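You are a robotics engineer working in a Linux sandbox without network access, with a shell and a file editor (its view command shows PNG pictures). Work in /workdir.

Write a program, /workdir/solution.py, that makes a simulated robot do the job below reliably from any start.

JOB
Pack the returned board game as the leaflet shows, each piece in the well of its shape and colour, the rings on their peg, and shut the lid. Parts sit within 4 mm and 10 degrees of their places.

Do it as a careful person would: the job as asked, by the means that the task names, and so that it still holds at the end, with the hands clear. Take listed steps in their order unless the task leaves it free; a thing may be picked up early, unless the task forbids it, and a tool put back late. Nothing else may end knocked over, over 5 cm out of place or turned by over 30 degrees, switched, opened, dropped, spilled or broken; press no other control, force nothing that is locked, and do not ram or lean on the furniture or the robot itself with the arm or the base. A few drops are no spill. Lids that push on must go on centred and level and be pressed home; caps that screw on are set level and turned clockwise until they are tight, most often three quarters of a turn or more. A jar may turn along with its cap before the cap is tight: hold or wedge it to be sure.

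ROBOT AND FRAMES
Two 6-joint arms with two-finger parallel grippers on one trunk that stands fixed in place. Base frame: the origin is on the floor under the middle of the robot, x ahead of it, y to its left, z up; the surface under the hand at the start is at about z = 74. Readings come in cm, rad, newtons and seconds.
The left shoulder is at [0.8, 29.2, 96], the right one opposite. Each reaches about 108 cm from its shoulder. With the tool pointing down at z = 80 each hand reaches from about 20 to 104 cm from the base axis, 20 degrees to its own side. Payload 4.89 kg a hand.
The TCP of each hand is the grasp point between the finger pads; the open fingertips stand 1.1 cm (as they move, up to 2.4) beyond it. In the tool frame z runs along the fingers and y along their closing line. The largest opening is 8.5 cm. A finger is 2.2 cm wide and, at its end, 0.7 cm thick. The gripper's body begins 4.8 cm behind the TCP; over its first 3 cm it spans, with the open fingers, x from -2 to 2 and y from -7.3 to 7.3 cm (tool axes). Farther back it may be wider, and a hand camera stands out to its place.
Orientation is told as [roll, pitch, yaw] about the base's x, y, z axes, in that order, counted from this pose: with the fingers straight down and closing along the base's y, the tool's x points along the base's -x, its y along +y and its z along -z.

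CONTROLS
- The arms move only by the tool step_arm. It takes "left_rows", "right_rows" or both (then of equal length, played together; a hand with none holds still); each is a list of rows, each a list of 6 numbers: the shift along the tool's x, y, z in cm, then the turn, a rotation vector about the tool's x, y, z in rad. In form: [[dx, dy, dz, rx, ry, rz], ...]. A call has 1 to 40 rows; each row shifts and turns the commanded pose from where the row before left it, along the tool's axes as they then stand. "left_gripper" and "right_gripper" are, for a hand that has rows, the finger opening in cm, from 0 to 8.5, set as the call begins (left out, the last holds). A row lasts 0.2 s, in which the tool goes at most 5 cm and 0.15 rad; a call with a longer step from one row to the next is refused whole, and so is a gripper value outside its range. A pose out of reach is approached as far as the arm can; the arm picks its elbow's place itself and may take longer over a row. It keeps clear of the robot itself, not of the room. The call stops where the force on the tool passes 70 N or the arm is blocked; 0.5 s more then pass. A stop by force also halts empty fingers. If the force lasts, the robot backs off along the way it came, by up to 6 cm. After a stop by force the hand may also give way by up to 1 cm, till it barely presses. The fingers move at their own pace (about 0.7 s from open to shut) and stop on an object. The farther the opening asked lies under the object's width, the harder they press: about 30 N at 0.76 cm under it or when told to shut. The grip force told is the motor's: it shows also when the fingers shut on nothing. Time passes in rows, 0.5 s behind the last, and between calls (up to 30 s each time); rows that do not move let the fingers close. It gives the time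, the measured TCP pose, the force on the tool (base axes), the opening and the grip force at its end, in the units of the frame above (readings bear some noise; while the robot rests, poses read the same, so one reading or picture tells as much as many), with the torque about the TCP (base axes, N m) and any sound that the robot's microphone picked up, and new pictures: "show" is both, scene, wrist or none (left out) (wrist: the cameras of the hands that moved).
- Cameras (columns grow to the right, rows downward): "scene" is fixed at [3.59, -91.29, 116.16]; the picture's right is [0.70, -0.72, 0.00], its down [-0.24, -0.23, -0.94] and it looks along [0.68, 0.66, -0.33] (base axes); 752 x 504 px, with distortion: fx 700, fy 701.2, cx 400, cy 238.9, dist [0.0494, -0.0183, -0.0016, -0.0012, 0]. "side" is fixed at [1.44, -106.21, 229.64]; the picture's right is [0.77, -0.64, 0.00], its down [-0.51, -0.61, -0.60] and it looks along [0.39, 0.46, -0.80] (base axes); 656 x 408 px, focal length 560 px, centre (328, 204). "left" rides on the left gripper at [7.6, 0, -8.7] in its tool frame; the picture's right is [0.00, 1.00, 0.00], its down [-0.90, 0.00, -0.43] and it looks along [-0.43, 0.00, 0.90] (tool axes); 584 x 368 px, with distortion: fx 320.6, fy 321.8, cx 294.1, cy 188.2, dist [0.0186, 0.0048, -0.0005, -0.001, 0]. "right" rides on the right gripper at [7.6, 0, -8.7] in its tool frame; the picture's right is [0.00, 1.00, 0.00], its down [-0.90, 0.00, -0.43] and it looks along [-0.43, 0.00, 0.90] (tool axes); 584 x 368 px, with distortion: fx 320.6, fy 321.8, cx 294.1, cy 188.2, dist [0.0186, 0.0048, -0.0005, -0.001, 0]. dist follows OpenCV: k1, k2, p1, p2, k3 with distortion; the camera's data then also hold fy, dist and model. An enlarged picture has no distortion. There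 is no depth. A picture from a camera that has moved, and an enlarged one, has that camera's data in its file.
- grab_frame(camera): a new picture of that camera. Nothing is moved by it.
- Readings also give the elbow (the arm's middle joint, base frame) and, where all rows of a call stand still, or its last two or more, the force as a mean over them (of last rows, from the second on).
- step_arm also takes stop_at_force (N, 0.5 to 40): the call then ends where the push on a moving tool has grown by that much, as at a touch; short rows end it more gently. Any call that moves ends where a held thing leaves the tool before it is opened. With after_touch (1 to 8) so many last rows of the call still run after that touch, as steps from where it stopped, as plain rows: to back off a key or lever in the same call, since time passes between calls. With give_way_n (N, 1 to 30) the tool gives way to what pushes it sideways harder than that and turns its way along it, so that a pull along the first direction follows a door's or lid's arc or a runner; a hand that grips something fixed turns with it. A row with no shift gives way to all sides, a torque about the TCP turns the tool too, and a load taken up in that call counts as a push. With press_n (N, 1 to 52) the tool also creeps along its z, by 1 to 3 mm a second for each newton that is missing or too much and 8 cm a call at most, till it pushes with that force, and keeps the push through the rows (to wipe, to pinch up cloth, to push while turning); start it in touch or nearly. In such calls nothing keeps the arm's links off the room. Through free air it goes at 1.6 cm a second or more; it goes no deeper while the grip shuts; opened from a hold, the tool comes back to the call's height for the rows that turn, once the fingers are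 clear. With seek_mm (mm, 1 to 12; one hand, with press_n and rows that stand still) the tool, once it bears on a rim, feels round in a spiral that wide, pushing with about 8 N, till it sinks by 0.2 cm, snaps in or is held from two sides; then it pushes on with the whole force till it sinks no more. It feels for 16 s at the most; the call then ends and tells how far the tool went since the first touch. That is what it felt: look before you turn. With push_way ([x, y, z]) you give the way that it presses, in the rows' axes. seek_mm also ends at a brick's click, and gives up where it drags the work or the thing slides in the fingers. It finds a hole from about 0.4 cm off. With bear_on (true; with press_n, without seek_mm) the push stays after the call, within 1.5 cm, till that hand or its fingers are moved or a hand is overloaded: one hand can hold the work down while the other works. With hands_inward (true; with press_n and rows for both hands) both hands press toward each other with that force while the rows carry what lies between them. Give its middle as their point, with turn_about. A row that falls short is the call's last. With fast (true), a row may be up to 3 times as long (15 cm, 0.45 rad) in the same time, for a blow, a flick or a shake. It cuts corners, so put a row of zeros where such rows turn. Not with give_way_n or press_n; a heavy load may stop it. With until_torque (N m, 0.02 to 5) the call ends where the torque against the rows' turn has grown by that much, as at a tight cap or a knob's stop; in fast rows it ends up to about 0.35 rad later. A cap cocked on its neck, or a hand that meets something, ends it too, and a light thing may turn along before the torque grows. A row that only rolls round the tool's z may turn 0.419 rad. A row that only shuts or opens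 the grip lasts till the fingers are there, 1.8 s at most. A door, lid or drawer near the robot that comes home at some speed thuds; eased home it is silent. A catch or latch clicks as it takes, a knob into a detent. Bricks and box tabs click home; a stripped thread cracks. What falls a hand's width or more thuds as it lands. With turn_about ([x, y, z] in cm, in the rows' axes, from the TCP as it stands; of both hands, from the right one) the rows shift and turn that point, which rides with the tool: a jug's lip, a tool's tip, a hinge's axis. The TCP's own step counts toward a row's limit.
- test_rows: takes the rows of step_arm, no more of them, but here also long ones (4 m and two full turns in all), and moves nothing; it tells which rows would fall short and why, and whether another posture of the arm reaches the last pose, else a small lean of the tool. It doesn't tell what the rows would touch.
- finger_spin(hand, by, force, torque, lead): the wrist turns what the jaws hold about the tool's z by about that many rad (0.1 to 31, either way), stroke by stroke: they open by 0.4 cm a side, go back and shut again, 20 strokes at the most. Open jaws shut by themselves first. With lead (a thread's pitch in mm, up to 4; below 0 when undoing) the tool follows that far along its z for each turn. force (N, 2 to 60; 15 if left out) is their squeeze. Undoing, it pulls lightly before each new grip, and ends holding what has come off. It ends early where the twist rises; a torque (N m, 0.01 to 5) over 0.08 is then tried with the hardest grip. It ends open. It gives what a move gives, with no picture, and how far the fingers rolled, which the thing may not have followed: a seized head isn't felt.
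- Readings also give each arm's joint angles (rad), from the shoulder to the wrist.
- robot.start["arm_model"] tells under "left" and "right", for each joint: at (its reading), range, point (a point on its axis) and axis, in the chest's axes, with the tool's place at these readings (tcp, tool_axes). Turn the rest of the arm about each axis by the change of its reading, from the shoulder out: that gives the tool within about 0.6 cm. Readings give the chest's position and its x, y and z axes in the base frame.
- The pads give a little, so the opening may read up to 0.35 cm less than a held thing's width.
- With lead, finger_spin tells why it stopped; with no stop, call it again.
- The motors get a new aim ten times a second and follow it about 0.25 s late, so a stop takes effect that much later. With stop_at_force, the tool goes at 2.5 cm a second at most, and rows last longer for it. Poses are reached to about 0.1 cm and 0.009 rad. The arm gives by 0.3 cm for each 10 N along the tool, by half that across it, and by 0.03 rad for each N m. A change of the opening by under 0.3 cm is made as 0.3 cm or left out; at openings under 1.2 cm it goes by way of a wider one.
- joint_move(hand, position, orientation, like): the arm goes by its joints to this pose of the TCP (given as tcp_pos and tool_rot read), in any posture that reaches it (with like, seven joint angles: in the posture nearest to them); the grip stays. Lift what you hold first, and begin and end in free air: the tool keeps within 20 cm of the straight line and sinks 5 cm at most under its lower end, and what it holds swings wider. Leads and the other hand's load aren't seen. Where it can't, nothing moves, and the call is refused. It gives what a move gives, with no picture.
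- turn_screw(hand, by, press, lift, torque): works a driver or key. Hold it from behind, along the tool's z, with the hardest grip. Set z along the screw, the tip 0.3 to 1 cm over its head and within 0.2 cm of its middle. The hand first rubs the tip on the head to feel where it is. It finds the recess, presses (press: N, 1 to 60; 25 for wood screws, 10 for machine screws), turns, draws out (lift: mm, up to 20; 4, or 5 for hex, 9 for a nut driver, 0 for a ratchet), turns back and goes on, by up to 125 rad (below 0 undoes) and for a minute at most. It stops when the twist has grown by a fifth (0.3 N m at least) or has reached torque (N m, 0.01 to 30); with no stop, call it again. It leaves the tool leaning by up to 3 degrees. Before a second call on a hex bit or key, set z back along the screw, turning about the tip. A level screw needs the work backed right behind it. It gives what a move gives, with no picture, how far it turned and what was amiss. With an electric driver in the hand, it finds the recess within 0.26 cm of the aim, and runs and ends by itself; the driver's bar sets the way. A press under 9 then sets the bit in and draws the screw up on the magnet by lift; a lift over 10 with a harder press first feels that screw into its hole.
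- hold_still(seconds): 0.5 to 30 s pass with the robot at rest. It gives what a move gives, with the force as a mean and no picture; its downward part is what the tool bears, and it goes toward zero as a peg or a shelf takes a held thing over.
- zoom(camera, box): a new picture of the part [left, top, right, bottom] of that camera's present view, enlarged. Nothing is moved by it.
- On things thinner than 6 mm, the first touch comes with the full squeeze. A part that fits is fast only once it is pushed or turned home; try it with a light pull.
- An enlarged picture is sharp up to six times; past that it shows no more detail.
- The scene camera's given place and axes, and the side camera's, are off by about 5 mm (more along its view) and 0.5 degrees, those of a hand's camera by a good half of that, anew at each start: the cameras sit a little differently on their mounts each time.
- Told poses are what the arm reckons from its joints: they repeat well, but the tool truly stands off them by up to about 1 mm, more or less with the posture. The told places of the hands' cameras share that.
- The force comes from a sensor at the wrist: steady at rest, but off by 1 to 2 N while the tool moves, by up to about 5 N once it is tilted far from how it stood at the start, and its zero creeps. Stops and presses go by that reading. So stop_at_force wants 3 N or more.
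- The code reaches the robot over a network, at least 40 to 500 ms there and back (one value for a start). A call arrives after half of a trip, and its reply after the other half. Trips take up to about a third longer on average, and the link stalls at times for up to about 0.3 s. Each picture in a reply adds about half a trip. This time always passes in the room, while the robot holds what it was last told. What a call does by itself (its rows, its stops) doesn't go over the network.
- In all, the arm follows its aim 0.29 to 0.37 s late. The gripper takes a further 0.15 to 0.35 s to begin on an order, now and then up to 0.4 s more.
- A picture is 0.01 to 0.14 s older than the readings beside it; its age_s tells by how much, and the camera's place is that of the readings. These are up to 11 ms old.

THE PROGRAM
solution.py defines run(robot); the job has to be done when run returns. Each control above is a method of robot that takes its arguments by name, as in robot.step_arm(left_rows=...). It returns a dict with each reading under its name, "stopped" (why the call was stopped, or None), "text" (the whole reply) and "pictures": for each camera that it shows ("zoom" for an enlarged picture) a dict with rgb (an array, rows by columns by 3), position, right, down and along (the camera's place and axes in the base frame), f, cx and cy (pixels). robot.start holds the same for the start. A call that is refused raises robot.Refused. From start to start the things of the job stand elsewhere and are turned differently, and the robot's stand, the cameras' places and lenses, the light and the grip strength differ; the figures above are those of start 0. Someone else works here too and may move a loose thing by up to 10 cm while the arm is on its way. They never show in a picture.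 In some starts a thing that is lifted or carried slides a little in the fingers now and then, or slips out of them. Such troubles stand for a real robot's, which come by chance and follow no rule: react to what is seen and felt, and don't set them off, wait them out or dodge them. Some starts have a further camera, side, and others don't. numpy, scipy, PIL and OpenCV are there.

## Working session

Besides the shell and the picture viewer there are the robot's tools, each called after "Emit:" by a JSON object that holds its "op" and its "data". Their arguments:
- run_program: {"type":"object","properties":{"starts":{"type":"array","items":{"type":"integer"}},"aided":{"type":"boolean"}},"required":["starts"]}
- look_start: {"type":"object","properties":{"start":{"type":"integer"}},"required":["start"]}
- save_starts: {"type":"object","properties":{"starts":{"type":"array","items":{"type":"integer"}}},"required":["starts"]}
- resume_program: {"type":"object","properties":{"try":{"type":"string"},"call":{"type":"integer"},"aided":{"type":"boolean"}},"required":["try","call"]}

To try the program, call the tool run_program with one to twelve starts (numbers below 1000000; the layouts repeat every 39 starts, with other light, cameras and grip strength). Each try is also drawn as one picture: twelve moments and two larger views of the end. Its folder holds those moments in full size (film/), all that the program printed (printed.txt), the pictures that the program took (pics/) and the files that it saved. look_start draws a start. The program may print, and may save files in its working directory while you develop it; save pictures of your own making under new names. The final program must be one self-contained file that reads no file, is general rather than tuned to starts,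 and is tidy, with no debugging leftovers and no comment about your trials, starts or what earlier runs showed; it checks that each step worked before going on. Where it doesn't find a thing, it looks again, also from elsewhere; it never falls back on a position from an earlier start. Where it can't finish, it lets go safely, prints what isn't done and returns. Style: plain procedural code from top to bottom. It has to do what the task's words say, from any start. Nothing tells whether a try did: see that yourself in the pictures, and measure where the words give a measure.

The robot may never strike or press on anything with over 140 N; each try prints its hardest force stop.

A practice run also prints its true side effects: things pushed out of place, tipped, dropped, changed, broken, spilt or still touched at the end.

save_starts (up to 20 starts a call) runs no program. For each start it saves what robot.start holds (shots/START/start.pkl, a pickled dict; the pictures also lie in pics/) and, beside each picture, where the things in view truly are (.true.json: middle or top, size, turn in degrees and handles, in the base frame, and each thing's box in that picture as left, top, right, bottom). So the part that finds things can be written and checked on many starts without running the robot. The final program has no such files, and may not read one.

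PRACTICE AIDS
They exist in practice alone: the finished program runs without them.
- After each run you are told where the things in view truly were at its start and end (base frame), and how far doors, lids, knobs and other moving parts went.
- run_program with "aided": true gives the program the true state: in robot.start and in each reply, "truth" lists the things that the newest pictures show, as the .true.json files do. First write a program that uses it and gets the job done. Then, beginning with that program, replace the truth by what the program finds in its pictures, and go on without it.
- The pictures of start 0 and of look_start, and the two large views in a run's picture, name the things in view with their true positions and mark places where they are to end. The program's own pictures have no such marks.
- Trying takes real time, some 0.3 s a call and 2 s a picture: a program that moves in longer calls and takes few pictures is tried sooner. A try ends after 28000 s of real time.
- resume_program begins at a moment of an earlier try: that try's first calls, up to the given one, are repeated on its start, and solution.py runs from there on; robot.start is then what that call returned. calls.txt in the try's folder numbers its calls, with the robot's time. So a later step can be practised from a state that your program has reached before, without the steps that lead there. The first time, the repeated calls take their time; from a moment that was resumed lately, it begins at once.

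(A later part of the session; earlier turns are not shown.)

```bash
cd /workdir && for s in 37 44 43 46; do echo == $s; grep -v "^   case \|sand \[\|^   search\|^   load\|^   fit\|entry\|down \|seated\|picture\|   at " runs/023_start$s/dev.txt | sed 's/np.float64//g; s/array//g' | grep -B2 -A1 "no plan\|nudge\|aside\|bad grip\|STUCK\|CRASH" | grep -v "^--" | cut -c1-125 | head -60; done
```

```text
== 37
   examine beacon blue 1 0.57 [-2.7  8.   1.6] 90
   examine beacon blue 3 0.81 [-2.6  8.   1.6] 92
   no plan [(([78., -5.]), (0.81))]
   examine beacon blue 3 0.77 [-2.6  8.   1.6] 90
   examine beacon blue 5 0.76 [-2.6  8.   1.6] 91
   no plan [(([78., -5.]), (0.76))]
   nudge right False True [-1.  -1.7  0. ] [-0.8 -1.3  0. ] stopped in row 15 (right hand): the forc
   examine beacon blue 3 0.74 [-3.2  6.7  1.6] 88
   examine beacon blue 5 0.72 [-3.1  6.7  1.6] 94
   no plan [(([77., -4.]), (0.72))]
   aside ['island', 'boat', 'beacon', 'island'] [0, 0, 0, 0]
   nudge left False True [ 1.5 -2.6  0. ] [ 0.6 -1.   0.2] stopped in row 9 (left hand): the force 
   examine beacon blue 3 0.77 [-2.8  6.2  1.5] 91
   examine beacon blue 5 0.76 [-2.8  6.2  1.6] 92
   no plan [(([76., -4.]), (0.76))]
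   examine beacon blue 3 0.78 [-2.7  6.2  1.6] 94
   examine beacon blue 5 0.77 [-2.7  6.2  1.6] 91
   no plan [(([76., -4.]), (0.77))]
   nudge left False True [-1.2  2.2  0. ] [-0.6  1.2  0.1] stopped in row 10 (left hand): the force
   examine beacon blue 3 0.71 [-3.2  7.1  1.6] 93
   examine beacon blue 5 0.73 [-3.1  7.1  1.6] 91
   no plan [(([77., -4.]), (0.73))]
   aside ['island', 'beacon', 'island'] [0, 0, 0]
   nudge left False True [-0.  -1.5  0. ] [ 0.  -1.5  0.1] None
   examine beacon blue 3 0.79 [-3.   6.6  1.6] 92
   examine beacon blue 5 0.75 [-3.   6.5  1.6] 93
   no plan [(([77., -4.]), (0.75))]
green beacon 2096.7
   examine beacon yellow 4 0.75 [4.  6.1 1.7] 89
   examine beacon yellow 6 0.74 [3.9 6.1 1.7] 90
   no plan [(([ 72., -11.]), (0.74))]
   examine beacon yellow 3 0.71 [3.9 6.  1.7] 89
   examine beacon yellow 5 0.71 [4.  6.  1.7] 92
   no plan [(([ 72., -11.]), (0.71))]
   nudge right False True [1.5 0.  0. ] [1.6 0.1 0.1] None
   examine beacon yellow 3 0.72 [4.  6.  1.7] 89
   examine beacon yellow 5 0.73 [4.  6.  1.6] 90
   no plan [(([ 72., -12.]), (0.73))]
   aside ['beacon', 'boat', 'sand timer', 'island', 'beacon'] [0, 0, 0, 0, 0]
   nudge left True False [0. 3. 0.] [-0.   3.2 -0.2] None
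   examine beacon yellow 3 0.71 [4.  6.1 1.6] 93
   examine beacon yellow 5 0.74 [3.9 6.  1.6] 91
   no plan [(([ 72., -11.]), (0.74))]
   examine beacon yellow 3 0.71 [3.9 6.1 1.7] 87
   examine beacon yellow 5 0.71 [3.9 6.  1.7] 88
   no plan [(([ 72., -11.]), (0.71))]
   nudge left False True [1.5 0.  0. ] [1.6 0.1 0.1] None
   examine beacon yellow 3 0.8 [4.  6.1 1.6] 90
   examine beacon yellow 5 0.75 [4.  6.1 1.6] 90
   no plan [(([ 72., -11.]), (0.75))]
   aside ['beacon', 'boat', 'sand timer', 'island', 'beacon'] [0, 0, 0, 0, 0]
   nudge left False True [1.5 0.  0. ] [1.  0.  0.2] stopped in row 13 (left hand): the force
   examine beacon yellow 3 0.79 [4.  6.1 1.6] 90
   examine beacon yellow 5 0.75 [4.  6.1 1.6] 90
   no plan [(([ 72., -11.]), (0.75))]
blue beacon 2637.2
   no plan [(([77., -4.]), (0.75))]
   examine beacon blue 3 0.66 [-3.2  7.4  2.6] 12
   examine beacon blue 5 0.71 [-3.   6.6  1.6] 91
   no plan [(([77., -4.]), (0.71))]
== 44
   examine card pack teal 4 0.62 [-6.4 -8.2  2.7] 63
   examine card pack teal 6 0.84 [-6.4 -8.2  2.8] 63
   no plan [(([63., -0.]), (0.84))]
   examine card pack teal 3 0.79 [-6.4 -8.3  2.8] 63
   examine card pack teal 5 0.64 [-6.4 -8.3  2.8] 63
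   no plan [(([63., -0.]), (0.64))]
   nudge left True False [1.5 2.6 0. ] [1.6 2.5 0. ] None
   examine card pack teal 3 0.75 [-6.1 -8.3  2.6] 52
   examine card pack teal 5 0.61 [-6.1 -8.4  2.6] 53
   no plan [(([64., -1.]), (0.61))]
   aside ['card pack'] [447]
   examine card pack purple 4 0.8 [-11.   -6.    2.5] 53
   examine card pack purple 6 0.8 [-11.   -6.    2.5] 53
   take right [66.6  4.1] 0 0.0 0.0 51 1.4
   nudge left False True [ 3. -0.  0.] [ 3.2 -0.1  0. ] None
   examine card pack teal 3 0.71 [-3.2 -7.9  2.1] 89
   examine beacon green 4 0.75 [3.6 9.3 1.7] 89
   examine beacon green 6 0.75 [3.6 9.3 1.7] 89
   no plan [(([84., -7.]), (0.75))]
   examine beacon green 3 0.75 [3.5 9.3 1.7] 89
   examine beacon green 5 0.77 [3.7 9.3 1.7] 87
   no plan [(([84., -7.]), (0.77))]
   nudge left False True [-0. -3.  0.] [ 0.1 -2.4  0. ] stopped in row 14 (left hand): the force
   examine beacon green 3 0.78 [3.5 9.3 1.7] 89
   examine beacon green 5 0.74 [3.5 9.1 1.7] 89
   no plan [(([84., -7.]), (0.74))]
   aside ['island', 'sand timer'] [0, 0]
   nudge right False True [ 2.6 -1.5  0. ] [ 2.7 -1.6  0. ] None
   examine beacon green 3 0.79 [3.6 9.1 1.7] 85
   examine beacon green 5 0.75 [3.7 9.1 1.7] 87
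   no plan [(([83., -7.]), (0.75))]
   examine beacon green 3 0.74 [3.6 9.1 1.7] 86
   examine beacon green 5 0.74 [3.6 9.2 1.7] 88
   no plan [(([83., -7.]), (0.74))]
   nudge right False True [-0. -3.  0.] [-0.  -3.3 -0. ] None
   examine beacon green 3 0.79 [3.7 9.1 1.8] 86
   examine beacon green 5 0.73 [3.7 9.1 1.7] 86
   no plan [(([83., -7.]), (0.73))]
   aside ['island', 'sand timer'] [0, 0]
   nudge right False True [-0. -3.  0.] [ 0.  -1.3  0.2] stopped in row 9 (right hand): the force
   examine beacon green 3 0.65 [2.4 8.3 1.5] 104
   examine beacon green 5 0.71 [3.7 9.  1.7] 85
   no plan [(([83., -7.]), (0.71))]
yellow beacon 2391.8
   take left [58. 16.] 0.85 0.12 0.0 0 1.0
green beacon 2704.5
   no plan [(([83., -7.]), (0.71))]
   examine beacon green 3 0.77 [3.6 9.  1.7] 87
   examine beacon green 5 0.78 [3.7 9.1 1.7] 87
   no plan [(([83., -7.]), (0.78))]
   nudge right False True [ 0. -1.  0.] [-0. -1.  0.] None
   examine beacon green 3 0.65 [2.9 8.4 2.7] 4
   examine beacon green 5 0.7 [3.8 8.9 1.7] 90
   no plan [(([83., -7.]), (0.7))]
   aside ['island', 'sand timer', 'beacon'] [0, 0, 0]
   nudge right False True [ 1. -0.  0.] [ 0.8 -0.1  0. ] stopped in row 15 (right hand): the forc
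   examine beacon green 3 0.75 [3.9 8.9 1.8] 91
   examine beacon green 5 0.66 [3.8 8.8 1.8] 105
   no plan [(([83., -8.]), (0.66))]
   examine beacon green 3 0.75 [3.9 8.9 1.8] 91
== 43
   take right [ 88.8 -36.7] 0.91 0.1 0.0 0 0.8
black sand timer 625.1
   no plan [(([ 94., -23.]), (0.43))]
   behind 1 128 ((15.223373741763593), 'left', ([-1.  , 19.5 ,  0.96,  0.35,  1.  ]))
   examine sand timer black 4 0.6 [8.7 0.4 2.7] 139
   examine sand timer black 6 0.55 [8.7 0.5 1.8] 93
   no plan [(([ 73., -12.]), (0.55))]
   examine sand timer black 3 0.6 [8.3 0.3 2.6] 128
   examine sand timer black 5 0.71 [8.6 0.5 1.8] 92
   no plan [(([ 73., -12.]), (0.71))]
   nudge left False True [2.6 1.5 0. ] [2.6 1.5 0. ] None
   examine sand timer black 3 0.6 [10.1  1.3  1.7] 94
   examine sand timer black 5 0.68 [10.   1.4  1.7] 91
   no plan [(([ 74., -14.]), (0.68))]
   aside ['boat', 'boat', 'die'] [0, 7, -1]
   take right [ 71.8 -17.8] 0.91 0.3 0.0 40 4.6
   relayed [ 56.9 -12.1  75.2] 0.0
   examine sand timer black 3 0.26 [ -1.9 -23.7   2.4] 156
   no plan []
   examine sand timer black 3 0.38 [ 8.5 -7.3  4.1] 50
   examine beacon green 4 0.75 [-1.1  5.2  1.8] 123
   examine beacon green 6 0.69 [-1.   5.3  1.9] 119
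   no plan [(([80., -7.]), (0.69))]
   examine beacon green 3 0.61 [-1.   5.1  1.8] 115
   examine beacon green 5 0.63 [-0.9  5.2  1.9] 119
   no plan [(([80., -7.]), (0.63))]
   nudge left False True [-1.5  2.6  0. ] [-0.7  1.2  0.2] stopped in row 9 (left hand): the force 
   examine beacon green 3 0.61 [-1.2  5.2  1.9] 111
   examine beacon green 5 0.67 [-1.2  5.2  1.9] 120
   no plan [(([80., -7.]), (0.67))]
   aside ['island', 'island', 'boat', 'beacon', 'boat', 'sand timer'] [84, 0, 0, 0, 0, 0]
   take left [76.7 -7.8] 0.94 0.14 0.01 0 2.8
== 46
   examine boat yellow 4 0.89 [12.  -4.3  1.9] 180
   examine boat yellow 6 0.82 [12.  -4.3  1.9] 180
   no plan [(([ 69., -17.]), (0.82))]
   examine boat yellow 3 0.77 [12.2 -4.2  2.1] 171
   examine boat yellow 5 0.81 [12.  -4.3  1.9] 180
   no plan [(([ 69., -17.]), (0.81))]
   nudge left True False [-3.  0.  0.] [-3.1 -0.  -0. ] None
   examine boat yellow 3 0.65 [ 8.  -3.9  2.3] 101
   take left [55.6 36.4] 0.89 0.07 0.03 8 1.3
orange ring 1240.4
   no plan [(([ 93., -20.]), (0.77))]
   behind 1 263 ((15.223373741763593), 'left', ([-1.  , 19.5 ,  0.96,  0.  , -1.  ]))
   examine beacon green 4 0.75 [4.  9.4 2. ] 81
   examine beacon green 6 0.76 [4.  9.4 2. ] 81
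   no plan [(([82., -7.]), (0.76))]
   examine beacon green 3 0.75 [4.  9.4 1.9] 81
   examine beacon green 5 0.77 [4.  9.4 2. ] 81
   no plan [(([82., -7.]), (0.77))]
   nudge left False True [-0. -3.  0.] [-0.  -3.1 -0. ] None
   examine beacon green 3 0.8 [3.9 8.8 2. ] 80
   examine beacon green 5 0.7 [3.9 8.9 2. ] 82
   no plan [(([82., -7.]), (0.7))]
   aside ['island', 'sand timer'] [0, 0]
   nudge left False True [ 1.5 -2.6  0. ] [ 0.4 -0.6  0.2] stopped in row 6 (left hand): the force 
   examine beacon green 3 0.78 [3.9 8.7 1.9] 84
   examine beacon green 5 0.8 [3.9 8.9 1.9] 83
   no plan [(([82., -7.]), (0.8))]
   examine beacon green 3 0.79 [3.9 8.8 2. ] 79
   examine beacon green 5 0.77 [3.9 8.8 2. ] 80
   no plan [(([82., -7.]), (0.77))]
   nudge right False True [ 1.5 -2.6  0. ] [ 0.5 -0.8  0.2] stopped in row 7 (right hand): the force
   examine beacon green 3 0.79 [3.9 8.5 2.1] 84
```

```bash
cd /workdir && ls && wc -l src/*.py && cat mk.sh fin.sh
```

```text
__pycache__
a1.py
a2.py
ba0.pkl
ba_case.py
ba_piece.py
build.sh
c1.py
c10.py
c2.py
c3.py
c4.py
c5.py
c6.py
c7.py
c8.py
c9.py
calls.py
crops.py
dev.py
e1.py
e2.py
e3.py
e4.py
e5.py
ed.py
f1.py
f2.py
f3.py
f4.py
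f5.py
f6.py
fin.sh
g.py
g2.py
g3.py
g4.py
g5.py
h2.py
h3.py
h4.py
h5.py
h6.py
h7.py
hard.py
leant.py
lib0.py
link.py
lint.py
logs.py
mk.sh
mont.py
o1.txt
o2.txt
odd.py
off.py
pics
resume.sh
runs
see.py
shots
show.sh
solution.py
src
src_v1
src_v2
src_v3
src_v4
start0
stats.py
t1.py
t2.py
t3.py
t4.py
t5.py
t6.py
t7.py
t8.py
truth.py
v
views0.pkl
views1.pkl
vis0.py
why.py
   163 src/p1.py
   140 src/p2.py
   241 src/p3.py
   402 src/p4a.py
   135 src/p4b.py
   158 src/p5.py
   284 src/p6.py
   192 src/p7.py
   169 src/p8.py
   141 src/p8b.py
    74 src/p9.py
    11 src/t_run.py
    11 src/t_survey.py
  2121 total
#!/bin/bash
cd /workdir; ./build.sh src/p4*.py src/p5.py src/p6.py src/p7.py src/p8.py src/p8b.py src/p9.py
#!/bin/bash
cd /workdir; cat src/p1.py src/p2.py src/p3.py src/p4a.py src/p4b.py src/p5.py src/p6.py src/p7.py src/p8.py src/p8b.py src/p9.py | grep -v '# DEV$' > ${1:-solution.py}; python3 -m py_compile ${1:-solution.py}
```

```bash
cd /workdir && cat src/p2.py src/p5.py
```

```text
# ---------------------------------------------------------------- the game

def shape(outline, hulls, group, pinches, endwise=(), bevel=0.0, coloured=(), bare=None, lines=(), tumbles=(),
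          rods=(), sure=0.68):
    """A kind of piece, made of convex hulls and thin rods. It looks the same after each turn of its group.

    A pinch is the bearing of the closing line in degrees, the width, the point to take the piece by, how far
    below that point the pads reach, and a cost. Endwise are pinches from foot to top: a width and a point.
    Coloured are the parts that may show as one patch of its colour, and bare is the space in which it has none.
    Lines are drawn on its top. Tumbles are the rolls, in degrees, by which it may come to lie.
    Sure is the share of its edges that must show in its well for it to count as seen there.
    """
    corners, bodies = np.vstack(hulls), [solid(hull) for hull in [*hulls, *rods]]
    middle = UP * corners[:, 2].max() / 2
    turns = [pose(middle, turn) @ pose(-middle) for turn in Rotation.create_group(group).as_rotvec()]
    skin = np.vstack([skin_of(hull) for hull in [*hulls, *rods]])
    skin = skin[np.min([outside(body, skin[:, :3] + 0.05 * skin[:, 3:]) for body in bodies], 0) > 0]
    return {"outline": outline, "bodies": bodies, "whole": solid(corners), "middle": middle, "turns": turns,
            "ways": sum(T[2, 2] > 0.9 for T in turns), "edges": np.vstack([edges_of(hull, 0.3) for hull in hulls]),
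            "fine edges": np.vstack([edges_of(hull, 0.3) for hull in [*hulls, *rods]]),
            "skin": skin, "bare": np.zeros(len(skin), bool) if bare is None else outside(solid(bare), skin[:, :3]) < 0,
            "pinches": [(pose(turn=np.radians(bearing) * UP)[:3, 0], *more) for bearing, *more in pinches]
            + [(UP, width, point, 0.6, 3) for width, point in endwise],
            "bevel": bevel, "coloured": [corners, *coloured], "lines": lines, "tumbles": tumbles, "sure": sure}


PACK, DIE, ISLAND, TIMER = rectangle(6.4, 1.6), rectangle(1.9, 1.9), polygon(6, 2.1), polygon(6, 1.4)
BOAT = np.array([[-2.6, -1], [0.9, -1], [2.6, 0], [0.9, 1], [-2.6, 1]])
CABIN = rectangle(1.7, 1.2) - [1.15, 0]
SHAPES = {
    "die": shape(DIE, [prism(DIE, 0, 1.9)], "O",
                 [(a, 2.59 if a % 90 else 1.9, (0, 0, 1.6), 0.62, 3 if a % 90 else 0) for a in range(0, 180, 45)],
                 bevel=0.12, coloured=[prism(DIE, 1.9)], sure=0.85),
    "card pack": shape(PACK, [prism(PACK, 0, 4.3)], "C2",
                       [(90, 1.6, (x, 0, 3.4), 1.1, abs(x) / 3) for x in (0, -1.8, 1.8)]
                       + [(0, 6.4, (0, 0, 3.4), 1.1, 1.5)], endwise=[(4.3, (x, 0, 2.15)) for x in (0, -1.8, 1.8)],
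                       bevel=0.07, coloured=[prism(PACK, 2.5, 4.3)], bare=prism(rectangle(6.38, 2), 0.01, 1.2),
                       tumbles=[90]),
    "boat": shape(BOAT, [prism(BOAT, 0, 1.8), prism(CABIN, 1.8, 2.6)], "C1",
                  [(90, 2.0, (-0.6, 0, 1.55), 0.6, 0), (0, 5.1, (0, 0, 1.55), 0.6, 3)],
                  endwise=[(1.8, (1.0, 0, 0.9)), (2.6, (-1.15, 0, 1.3))],
                  bevel=0.1, coloured=[prism(BOAT, 0, 1.8)], bare=prism(BOAT, 1.81, 3), tumbles=[90, -90, 180]),
    "sand timer": shape(TIMER, [prism(TIMER, 0, 0.5), prism(TIMER, 3.9, 4.4)], "D6",
                        [(a, 2.42, (0, 0, 3.9), 1.2, 0) for a in (30, 90, 150)]
                        + [(a, 2.75, (0, 0, 3.9), 1.2, 3) for a in (0, 60, 120)], endwise=[(4.4, (0, 0, 2.2))],
                        bevel=0.05, coloured=[prism(TIMER, 4.2, 4.4)], bare=prism(TIMER, 0.49, 3.91), tumbles=[90],
                        rods=[prism(polygon(8, 0.12) + corner, 0.5, 3.9) for corner in polygon(6, 1.17)], sure=0.55),
    "ring": shape(polygon(24, 1.75), [lathe((1.0, 0), (1.76, 0.24), (1.76, 0.74), (1.0, 1.0))], "D24",
                  [(a, 3.5, (0, 0, 0.55), 0.37, 0) for a in range(0, 180, 15)], endwise=[(1.0, (0, 0, 0.5))],
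                  bare=prism(polygon(12, 0.68), -1, 2), lines=line_of(polygon(24, 0.68), 0.95, 1)),
    "island": shape(ISLAND, [prism(ISLAND, 0, 1.8)], "C6",
                    [(a, 3.64 if a % 60 else 4.17, (0, 0, 1.55), 0.6, 0 if a % 60 else 3) for a in range(0, 180, 30)],
                    endwise=[(1.8, (0, 0, 0.9))], bevel=0.1, bare=prism(polygon(12, 1.1), 1, 2),
                    lines=line_of(polygon(24, 1.1), 1.8, 1), tumbles=[90, 180]),
    "beacon": shape(polygon(12, 1.2), [lathe((1.15, 0), (1.15, 1.95), (0.92, 2.85)), lathe((0.96, 3.45), (0.05, 4.2))],
                    "C24", [(a, 2.3, (0, 0, 1.7), 0.72, 0) for a in range(0, 180, 15)], endwise=[(4.2, (0, 0, 2.1))],
                    tumbles=[90]),
}

FLOOR, RIM, WALL, PEG_TOP = 0.6, 1.4, 2.7, 4.4
PEG = np.array([11.6, 4.0])
FLEET = ("red", "blue", "green", "yellow")
PLACES = [{"kind": kind, "colour": colour, "pose": pose(place)} for kind, colour, place in (
    [("die", "white", (x, -7.2, FLOOR)) for x in (5.8, 11.5)]
    + [("card pack", colour, (x, -7.2, FLOOR)) for colour, x in (("purple", -11.0), ("teal", -2.2))]
    + [("boat", colour, (7.7 * n - 11.53, -2.2, FLOOR)) for n, colour in enumerate(FLEET)]
    + [("sand timer", "black", (6.4, 2.8, FLOOR))]
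    + [("ring", "orange", (*PEG, FLOOR + n)) for n in range(3)]
    + [("island", "green", (x, 2.8, FLOOR)) for x in (-11.8, -5.2, 1.4)]
    + [("beacon", colour, (6.0 * n - 11.8, 7.6, FLOOR)) for n, colour in enumerate(FLEET)])]
WELLS = [(place["colour"], SHAPES[place["kind"]]["outline"] + place["pose"][:2, 3])
         for place in PLACES if place["kind"] != "ring"]

OUTER, INNER = rectangle(33.2, 22.2), rectangle(32.1, 21.1)
WALLS = [solid(prism([OUTER[n - 1], OUTER[n], INNER[n], INNER[n - 1]], 0, WALL)) for n in range(4)]
POST = solid(prism(polygon(12, 0.6) + PEG, FLOOR, PEG_TOP))
TRAY = [solid(prism(OUTER, 0, FLOOR))] + [solid(prism(grown(outline, 0.45), FLOOR, RIM)) for _, outline in WELLS]

HINGE = pose((0, 11.4, WALL))
LID_TOP = 3.5
LID = prism(OUTER - [0, 11.4], 0, LID_TOP)
LID_BODIES = [solid(LID), solid(prism(rectangle(3.8, 1.4) - [0, 23.1], 0.7, 1.3))]

# The leaflet's stand with some room round it, from the middle of its foot.
LEAFLET = solid([[x, y, z] for x, z in ((-1.5, 0), (14, 28), (19, 28), (19, 0)) for y in (-22.5, 22.5)])


def stack(room):
    """The two boxes that lie on each other, with this much room round them."""
    box = prism(rectangle(20 + 2 * room, 27 + 2 * room), 0, 5 + room)
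    return [box + 5 * UP, apply(pose((0, 0.4, 0), -0.09 * UP), box)]


state = {}


def lid_pose(angle):
    return state["case"] @ HINGE @ pose(turn=(-angle, 0, 0))


def body_of(piece):
    return placed(SHAPES[piece["kind"]]["whole"], piece["pose"])


def upright(T):
    return T[2, 2] > 0.9


def standing(piece):
    """Whether the piece stands upright on the table."""
    return piece["pose"][2, 2] > 0.999 and abs(piece["pose"][2, 3] - TABLE) < 0.05


def foot(piece, T):
    """The height of the piece's lowest point in this pose."""
    return apply(T, SHAPES[piece["kind"]]["whole"]["corners"])[:, 2].min()


def middle_of(piece):
    return apply(piece["pose"], SHAPES[piece["kind"]]["middle"])


def over_case(points, beyond=0.0):
    return (abs(apply(inv(state["case"]), points)[..., :2]) < OUTER[2] + beyond).all(-1)


def lid_bodies():
    return [placed(body, lid_pose(state["lid"])) for body in LID_BODIES]


def case_bodies(parts):
    return [placed(body, state["case"]) for body in parts]


def things(without=None):
    """What stands on the table, apart from the case's tray and lid."""
    return (state["scenery"] + case_bodies(WALLS + [POST])
            + [body_of(piece) for piece in state["pieces"] if piece is not without])


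# ---------------------------------------------------------------- planning

ROOMY, SNUG = 1.2, 0.5
PAD = grid(np.linspace(-1.1, 1.1, 23), [0], np.linspace(-3.7, 0, 38))


def grasps(T, pinches, level=None):
    """The ways to take a thing in this pose: the tool's pose in the thing's frame, the width, and a cost.

    Given the level of its middle, the thing is taken to lie awkwardly, and slighter grips are tried as well.
    """
    found = []
    for (line, width, point, depth, cost), flip in itertools.product(pinches, (1, -1)):
        y = flip * T[:3, :3] @ line
        points = apply(T, [point] if upright(T) else np.unique([point, [*point[:2], level]], axis=0)[::-1])
        for pitch in np.radians(np.arange(-64, 65, 8)) if abs(y[2]) < 0.45 else ():
            R = frame(y, Rotation.from_rotvec(y * pitch).apply(unit(y * y[2] - UP)), (0, 0, 0))
            pad = apply(R, PAD)
            low = pad[:, 2].min()
            bites = [(np.r_[pad[pad[:, 2] < low + 1.3 * depth, :2].mean(0), low + depth], 0)] if upright(T) else []
            if level:
                offsets = grid((-0.55, 0, 0.55), (0.35, 0.75)) + state["dice"].uniform(-1, 1, (6, 2)) * [0.25, 0.15]
                bites += [(apply(R, (x, 0, -z)), 2 + abs(x) - 1.5 * z) for x, z in offsets]
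            found += [(inv(T) @ shifted(R, spot - bite - tip(width) * R[:3, 2]), width,
                       cost + more + n + 3 * pitch ** 2 + 8 * y[2] ** 2)
                      for n, spot in enumerate(points) for bite, more in bites]
    return found


def stroke_costs(hand, tools, openings, lifts, bodies):
    """The cost of coming straight down to each tool pose from the end of its lift; infinite where it can't be done."""
    costs, lifts = np.zeros(len(tools)), np.broadcast_to(lifts, (len(tools), 3))
    for opening in np.unique(openings):
        chosen = np.flatnonzero(openings == opening)
        _, first, same = np.unique(tools[chosen].round(2) + 0.0, axis=0, return_index=True, return_inverse=True)
        poses, ways = tools[chosen[first]], lifts[chosen[first]]
        gaps = np.where(clearance(hand, poses, opening, bodies) > 0.05, 2.0, -1.0)
        for share, wanted in ((0.09, 0), (1, 0.35), (0.33, 0.1), (0.66, 0.1)):
            live = gaps > 0.1
            between = poses[live]
            between[:, :3, 3] += share * ways[live]
            gaps[live] = gaps[live].clip(max=clearance(hand, between, opening, bodies) - wanted)
        sight = unit(poses[:, :3, :3] @ [-7.6, 0, 11])
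        cost = 4 * (0.6 - gaps).clip(0) + 1.2 * (3 - links(hand, poses)[1]).clip(0) + 6 * (sight[:, 2] + 0.62).clip(0)
        costs[chosen] = np.where(gaps > 0.1, cost, np.inf)[same.ravel()]
    return costs


def free_hands():
    return [hand for hand in HANDS if hand not in state["lid holders"]]


def picks(piece):
    """The ways in which the free hands can take the piece up: straight up, else back along the leaning tool."""
    form = SHAPES[piece["kind"]]
    options = grasps(piece["pose"], form["pinches"], None if standing(piece) else form["middle"][2])
    found = []
    for hand in free_hands() if options else ():
        tools = piece["pose"] @ np.array([grasp for grasp, _, _ in options])
        widths = np.array([width for _, width, _ in options]).round(1)
        rise, bodies = CARRY - foot(piece, piece["pose"]), obstacles(hand)
        shuts = np.zeros(len(tools), bool)
        for width in np.unique(widths):
            shuts[widths == width] = clearance(hand, tools[widths == width], width, obstacles(hand, piece)) > 0.05
        costs, lifts, openings = np.full(len(tools), np.inf), np.zeros((len(tools), 3)), widths.copy()
        for room, slant in itertools.product((ROOMY, SNUG), (0, 1)):
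            left = shuts & (costs == np.inf)
            lifts[left], openings[left] = rise * (UP - slant * tools[left, :3, 2] * [1.5, 1.5, 0]), widths[left] + room
            costs[left] = slant + 3 * (ROOMY - room) + stroke_costs(
                hand, tools[left], openings[left].round(1), lifts[left], bodies)
        costs += 0.008 * span(stances_of(hand, tool(hand)[None]), stances_of(hand, tools))
        costs += 0.7 * state["tries"] * state["dice"].random(len(costs))
        for cost, lift, opening, (grasp, width, own) in zip(costs, lifts, openings.round(1), options):
            if cost < np.inf:
                found.append({"hand": hand, "grasp": grasp, "width": width, "opening": opening, "lift": lift,
                              "cost": cost + own})
    return found


def raised(piece, T):
    return shifted(T, UP * (CARRY - foot(piece, T)))


def transfer(piece, options, goals):
    """The best of the picks with which the piece can be carried to one of the goal poses; None if none can."""
    plans = []
    for hand in HANDS:
        pairs = [{**option, "goal": goal} for option in options if option["hand"] == hand for goal in goals
                 if goal[2] @ option["grasp"][:, 2] < -0.35]
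        if pairs:
            pairs = pairs if len(pairs) < 12000 else state["dice"].permutation(pairs)[:12000]
            starts = np.array([piece["pose"] @ pair["grasp"] for pair in pairs])
            ends = np.array([pair["goal"] @ pair["grasp"] for pair in pairs])
            openings = np.array([pair["width"] + SNUG for pair in pairs]).round(1)
            costs = stroke_costs(hand, ends, openings, UP * (CARRY - foot(piece, goals[0])), obstacles(hand, piece))
            costs += 0.015 * span(stances_of(hand, starts), stances_of(hand, ends))
            plans += [{**pair, "cost": pair["cost"] + cost} for cost, pair in zip(costs, pairs) if cost < np.inf]
    plans.sort(key=lambda plan: plan["cost"])
    for plan in plans[:1] + plans[4:20:10]:
        hand, grasp = plan["hand"], plan["grasp"]
        start, end = shifted(piece["pose"], plan["lift"]) @ grasp, raised(piece, plan["goal"]) @ grasp
        load = apply(inv(grasp), SHAPES[piece["kind"]]["whole"]["corners"])
        plan["way"] = route(hand, start, end, round(plan["width"], 1), obstacles(hand, piece), load)
        if plan["way"]:
            return plan
    return None


def free_spots(piece):
    """Places on the table with room round them, the handiest first."""
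    spots = state["cells"][~state["unseen"] & (outside(state["top"], state["cells"]) < -5)] - UP
    shadows = [solid(prism(body["corners"][:, :2], TABLE - 9, TABLE + 9))
               for body in things(piece) + case_bodies(TRAY[:1]) + [placed(LID_BODIES[0], lid_pose(state["open"]))]]
    room = np.min([outside(body, spots) for body in shadows], 0)
    reach = np.max([norm(spots[:, :2] - [6, 42 * side(hand)], axis=1) for hand in HANDS], 0)
    costs = 4 * (7 - room).clip(0) + 0.2 * norm(spots - piece["pose"][:3, 3], axis=1) + 0.6 * (reach - 82).clip(0)
    chosen = []
    for spot in spots[np.argsort(costs)][room[np.argsort(costs)] > 4]:
        if all(norm(spot - taken) > 7 for taken in chosen):
            chosen.append(spot)
    return chosen[:14]


def supposing(changes, question):
    """The answer to a question about a scene that is changed so."""
    real = dict(state)
    state.update(changes)
    answer = question()
    state.update(real)
    return answer


def relay(piece, options, place):
    """A transfer to a free spot on the table, from where the piece can be taken on to the place, if one is given.

    It is set upright if that can be done. Else it is laid on its side, or just brought out of the case.
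    """
    spots, yaws = free_spots(piece) if options else [], [pose(turn=yaw * UP) for yaw in np.arange(12) * np.pi / 6]
    for spot in spots:
        plan = transfer(piece, options, [shifted(T, spot) for T in yaws])
        if plan:
            moved = {**piece, "pose": plan["goal"]}
            pieces = [moved if known is piece else known for known in state["pieces"]]
            if not place or supposing({"pieces": pieces, "lid": state["open"], "lid holders": {}},
                                      lambda: transfer(moved, picks(moved), seats(place))):
                return plan
    form = SHAPES[piece["kind"]]
    lying = [T @ turn for T in rest_poses(piece["kind"], True)[::2] if abs(T[2, 2]) < 0.5 for turn in form["turns"][:6]]
    centred = shifted(piece["pose"], -middle_of(piece) * [1, 1, 0] - UP * foot(piece, piece["pose"]))
    as_it_is = [T @ centred for T in yaws]
    for goals in [lying] * (not upright(piece["pose"])) + [as_it_is] * int(over_case(middle_of(piece))):
        for spot in spots[:4]:
            plan = transfer(piece, options, [shifted(T, spot) for T in goals])
            if plan:
                return plan
    return None
```

```bash
cd /workdir && cat src/p8b.py src/p9.py
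```

```text
# ---------------------------------------------------------------- making room

WALL_PINCHES = [(np.eye(3)[axis], 0.55, (x, y, 2.4), 0.6, 0) for axis, x, y in
                [(0, end * 16.33, y) for end in (-1, 1) for y in (-6, 0, 6)] + [(1, x, -10.83) for x in (-10, 0, 10)]]


def effort(place):
    """The cost of the easiest way to set a piece into this place in its turn; infinite if there is none."""
    before = itertools.takewhile(lambda earlier: earlier is not place, PLACES)
    seated = [{**earlier, "pose": state["case"] @ earlier["pose"]} for earlier in before]
    T = state["case"] @ place["pose"]
    holds, widths, costs = map(np.array, zip(*grasps(T, SHAPES[place["kind"]]["pinches"])))
    return min((costs + stroke_costs(hand, T @ holds, (widths + SNUG).round(1), UP * (CARRY - T[2, 3]),
                                     supposing({"pieces": seated}, lambda: obstacles(hand)))).min() for hand in HANDS)


def draw_case(place):
    """Where no hand can reach this place, draw the case a little nearer by its wall, and turn it a little."""
    def efforts(T, places):
        return supposing({"case": T}, lambda: sum(min(effort(place), 30) for place in places))

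    start = state["case"]
    if efforts(start, [place]) < 8:
        return False
    goals = [shifted(state["first case"] @ pose(turn=yaw * UP), (*shift, 0))
             for yaw in np.linspace(-0.38, 0.38, 5) for shift in polygon(12, 4.0)[4:9]]
    goals = [T for T in goals if efforts(T, [place]) < 8]
    if not goals:
        return False
    goal = min(goals, key=lambda T: efforts(T, [place for place in PLACES if not filled(place)]))
    way = [shifted(start @ pose(turn=share * turn_of(inv(start) @ goal)), share * (goal - start)[:3, 3])
           for share in (1 - np.cos(np.linspace(0, np.pi, 30))) / 2]
    swept = solid(np.vstack([apply(T, prism(rectangle(33.2, 27) + [0, 2.4], -9, 9)) for T in way[::7]]))
    print("   draw", (goal - start)[:2, 3].round(1), turn_of(inv(start) @ goal).round(2))  # DEV
    for piece in loose():
        if outside(swept, body_of(piece)["corners"]).min() < 1.5:
            barred = state["unseen"] | (outside(swept, state["cells"]) < 7)
            plan = supposing({"unseen": barred}, lambda: relay(piece, picks(piece), None))
            if plan and take(piece, plan):
                deliver(plan, places_for(piece)[0])
    holds, _, costs = map(np.array, zip(*grasps(start, WALL_PINCHES)))
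    costs = {hand: costs + sum(stroke_costs(hand, T @ holds, np.full(len(holds), 2.2), 6 * UP,
                                            supposing({"case": T}, lambda: obstacles(hand)))
                               for T in (start, goal)) for hand in HANDS}
    hand = min(HANDS, key=lambda hand: costs[hand].min())
    hold = holds[costs[hand].argmin()]
    print("   hold", hand, hold[:3, 3].round(1), round(costs[hand].min(), 1))  # DEV
    if costs[hand].min() == np.inf or not go(hand, shifted(start @ hold, 6 * UP), 2.2):
        return False
    if feel(hand, start @ hold, 0.4):
        set_fingers(hand, 0)
        play_rows(hand, [T @ hold for T in way], stop_at_force=20)
        move_case(min(way, key=lambda T: apart(T @ hold, tool(hand))[0]))
        set_fingers(hand, 2.2)
    glide(hand, shifted(tool(hand), 6 * UP), 2)
    seek_case()
    return True


def set_aside(place):
    """Put a neighbour on the table that keeps the fingers from a piece for this place."""
    for piece in loose(place):
        near = [known for known in state["pieces"] if 0 < norm(middle_of(known) - middle_of(piece)) < 9
                and not (known["place"] and known["kind"] == "ring")]
        gains = [supposing({"pieces": [kept for kept in state["pieces"] if kept is not known]},
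                           lambda: len(picks(piece))) - 2 * len(picks(piece)) for known in near]
        print("   aside", [known["kind"] for known in near], gains)  # DEV
        for neighbour in [near[n] for n in np.argsort(gains)[::-1] if gains[n] > 2]:
            plan = relay(neighbour, picks(neighbour), None)
            if plan and take(neighbour, plan):
                deliver(plan, places_for(neighbour)[0])
                examine_again(piece)
                return True
    return False


def shoves(piece):
    """Short level moves after which the piece could be gripped, the most promising first."""
    points, inside = apply(piece["pose"], SHAPES[piece["kind"]]["skin"][:, :3]), over_case(middle_of(piece))

    def sunk(bodies, move):
        return np.any([outside(body, points + move) < -0.1 for body in bodies], 0).mean()

    found, bearable = [], sunk(things(piece), 0) + 0.04
    for way in prism(polygon(12, 1), 0) @ state["case"][:3, :3].T:
        lengths = list(itertools.takewhile(lambda length: sunk(things(piece), length * way) < bearable,
                                           np.arange(0.5, 3.1 if inside else 6.1, 0.5)))
        if len(lengths) > 1 and outside(state["top"], middle_of(piece) + lengths[-1] * way) < -3:
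            move = lengths[-1] * way
            moved = {**piece, "pose": shifted(piece["pose"], move)}
            pieces = [moved if known is piece else known for known in state["pieces"]]
            merit = sum(min(supposing({"pieces": pieces, "lid": lid}, lambda: len(picks(moved))), 100) ** 0.3
                        for lid in ([state["lid"]] if inside else [state["lid"], AJAR]))
            if merit or inside:
                found.append((merit - 12 * sunk(case_bodies(TRAY), move) + state["dice"].random(), move))
    return [move for _, move in sorted(found, key=lambda entry: -entry[0])]


def touches(piece, move):
    """The best way to make this move with the shut fingertips: its cost, hand and tool pose, and if from on top."""
    skin, T = SHAPES[piece["kind"]]["skin"], piece["pose"]
    points, normals = apply(T, skin[:, :3]), skin[:, 3:] @ T[:3, :3].T
    aside, height = abs((points - middle_of(piece)) @ np.cross(unit(move), UP)), points[:, 2] - foot(piece, T)
    on_top, behind = normals[:, 2] > 0.85, (normals @ unit(move) < -0.6) & (normals[:, 2] > -0.1)
    chosen = state["dice"].permutation(np.flatnonzero((on_top | behind) & (aside < 1.3) & (height < 3)))[:30]
    leans = np.vstack([[0, 0], polygon(8, 0.45), polygon(16, 0.85)])
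    turned = tools_at([[0, 0, 0, *lean, yaw] for lean in leans for yaw in np.arange(12) * np.pi / 6])
    ends = prism(rectangle(2.2, 1.4), tip(0)) @ turned[:, :3, :3].transpose(0, 2, 1)
    tools = np.tile(turned, (len(chosen), 1, 1, 1))
    for n, poses in zip(chosen, tools):
        shares = np.exp(-8 * ends @ normals[n])[..., None]
        poses[:, :3, 3] = points[n] + 0.25 * normals[n] - (shares * ends).sum(1) / shares.sum(1)
    tools, chosen, best = tools.reshape(-1, 4, 4), np.repeat(chosen, len(turned)), (np.inf, None, None, None)
    for hand in free_hands() if len(chosen) else ():
        costs = (3 * on_top + 2 * aside + 0.6 * height)[chosen] + 3 * (1 + tools[:, 2, 2])
        for share in (0, 0.5, 1):
            live = costs < np.inf
            costs[live] += stroke_costs(hand, pose(share * move) @ tools[live], np.zeros(live.sum()), 6 * UP,
                                        obstacles(hand, piece if share else None)) / 2
        n = costs.argmin()
        best = min(best, (costs[n], hand, tools[n], on_top[chosen[n]]), key=lambda entry: entry[0])
    return best


def nudge(place):
    """Push or draw a piece that can't be gripped where it lies to a spot where it can."""
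    for piece in loose(place):
        for move in shoves(piece)[:5]:
            _, hand, T, on_top = touches(piece, move)
            if hand and go(hand, shifted(T, 6 * UP), 0):
                free = feel(hand, shifted(T, 1.5 * UP), 0.5) and feel(hand, shifted(T, -0.9 * on_top * UP), 0.15, 4)
                T = tool(hand)
                push = {"stop_at_force": 6} if free else {"press_n": 4, "push_way": (-T[2, :3]).tolist()}
                play_rows(hand, [shifted(T, share * move) for share in np.linspace(0.07, 1.05, 15)], **push)
                print("   nudge", hand, on_top, free, (move @ state["case"][:3, :3]).round(1), ((tool(hand) - T)[:3, 3] @ state["case"][:3, :3]).round(1), str(state["reading"]["stopped"])[:40])  # DEV
                glide(hand, shifted(tool(hand), 6 * UP), 2)
                examine_again(piece)
                return True
    return False


# ---------------------------------------------------------------- the job

def look_closer(place):
    pieces = loose(place)
    for piece in pieces:
        examine_again(piece)
    return bool(pieces)


def look_in_case(place):
    return not loose(place) and any(examine(place["kind"], place["colour"], apply(state["case"], (x, 0, 0)))
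                                    for x in (-8, 8))


def look_everywhere(place):
    if loose(place):
        return False
    state["unseen"][:] = True
    state["last seen"].setdefault(place["colour"], state["case"][:3, 3])
    return True


def pack(place):
    """Bring a piece into this place. Where none is found or none can be brought, try the remedies in turn."""
    print(place["colour"], place["kind"], state["reading"]["time_s"])  # DEV
    remedies = [draw_case, clear_behind, look_closer, nudge, set_aside, nudge, look_in_case, look_everywhere] * 2
    for state["tries"] in range(18):
        if state["case lost"]:
            seek_case()
        if filled(place) or not remedies:
            break
        piece, plan = best_plan(place) if search(place) else (None, None)
        if plan and take(piece, plan):
            deliver(plan, place)
        if not plan:  # DEV
            print("   no plan", [(piece["pose"][:2, 3].round(), round(piece["score"], 2)) for piece in loose(place)])  # DEV
        while not plan and remedies and not remedies.pop(0)(place):
            pass


def check_case():
    """Look at the packed case from several sides, and make sure of every piece in it."""
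    views = close_views(apply(state["case"], (0, 0, 5)), apply(state["case"], prism(grown(INNER, -3), 3)), 3)
    for view in views:
        follow_case(view)
    for piece in [piece for piece in state["pieces"] if piece["place"]]:
        covered = any(norm(middle_of(known) - middle_of(piece) - UP) < 0.5 for known in state["pieces"])
        marks = piece_marks(piece["kind"], covers(piece))
        if not covered and sum(len(marks(view, piece["pose"])) for view in views) > 25:
            check_seat(piece, views)


def run(robot):
    state.update(robot=robot, reading=robot.start, pieces=[], scenery=[], tint={}, lid=np.radians(115), tries=0,
                 mount={hand: np.eye(4) for hand in HANDS}, load=dict.fromkeys(HANDS), dice=np.random.default_rng(0))
    state.update({"lid holders": {}, "last seen": {}, "case lost": False})
    if not survey():
        print("Not done: the case was not found.")
        return
    print(len(state["pieces"]), "pieces")  # DEV
    for _ in range(3):
        for place in PLACES:
            if not filled(place):
                pack(place)
        check_case()
        if all(map(filled, PLACES)):
            break
    missing = [place for place in PLACES if not filled(place)]
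    for place in missing:
        print(f"Not done: the {place['colour']} {place['kind']} is not in its place.")
    if missing or not shut_lid():
        print("Not done: the lid is not shut.")
    for hand in HANDS:
        go(hand, home(hand))
```

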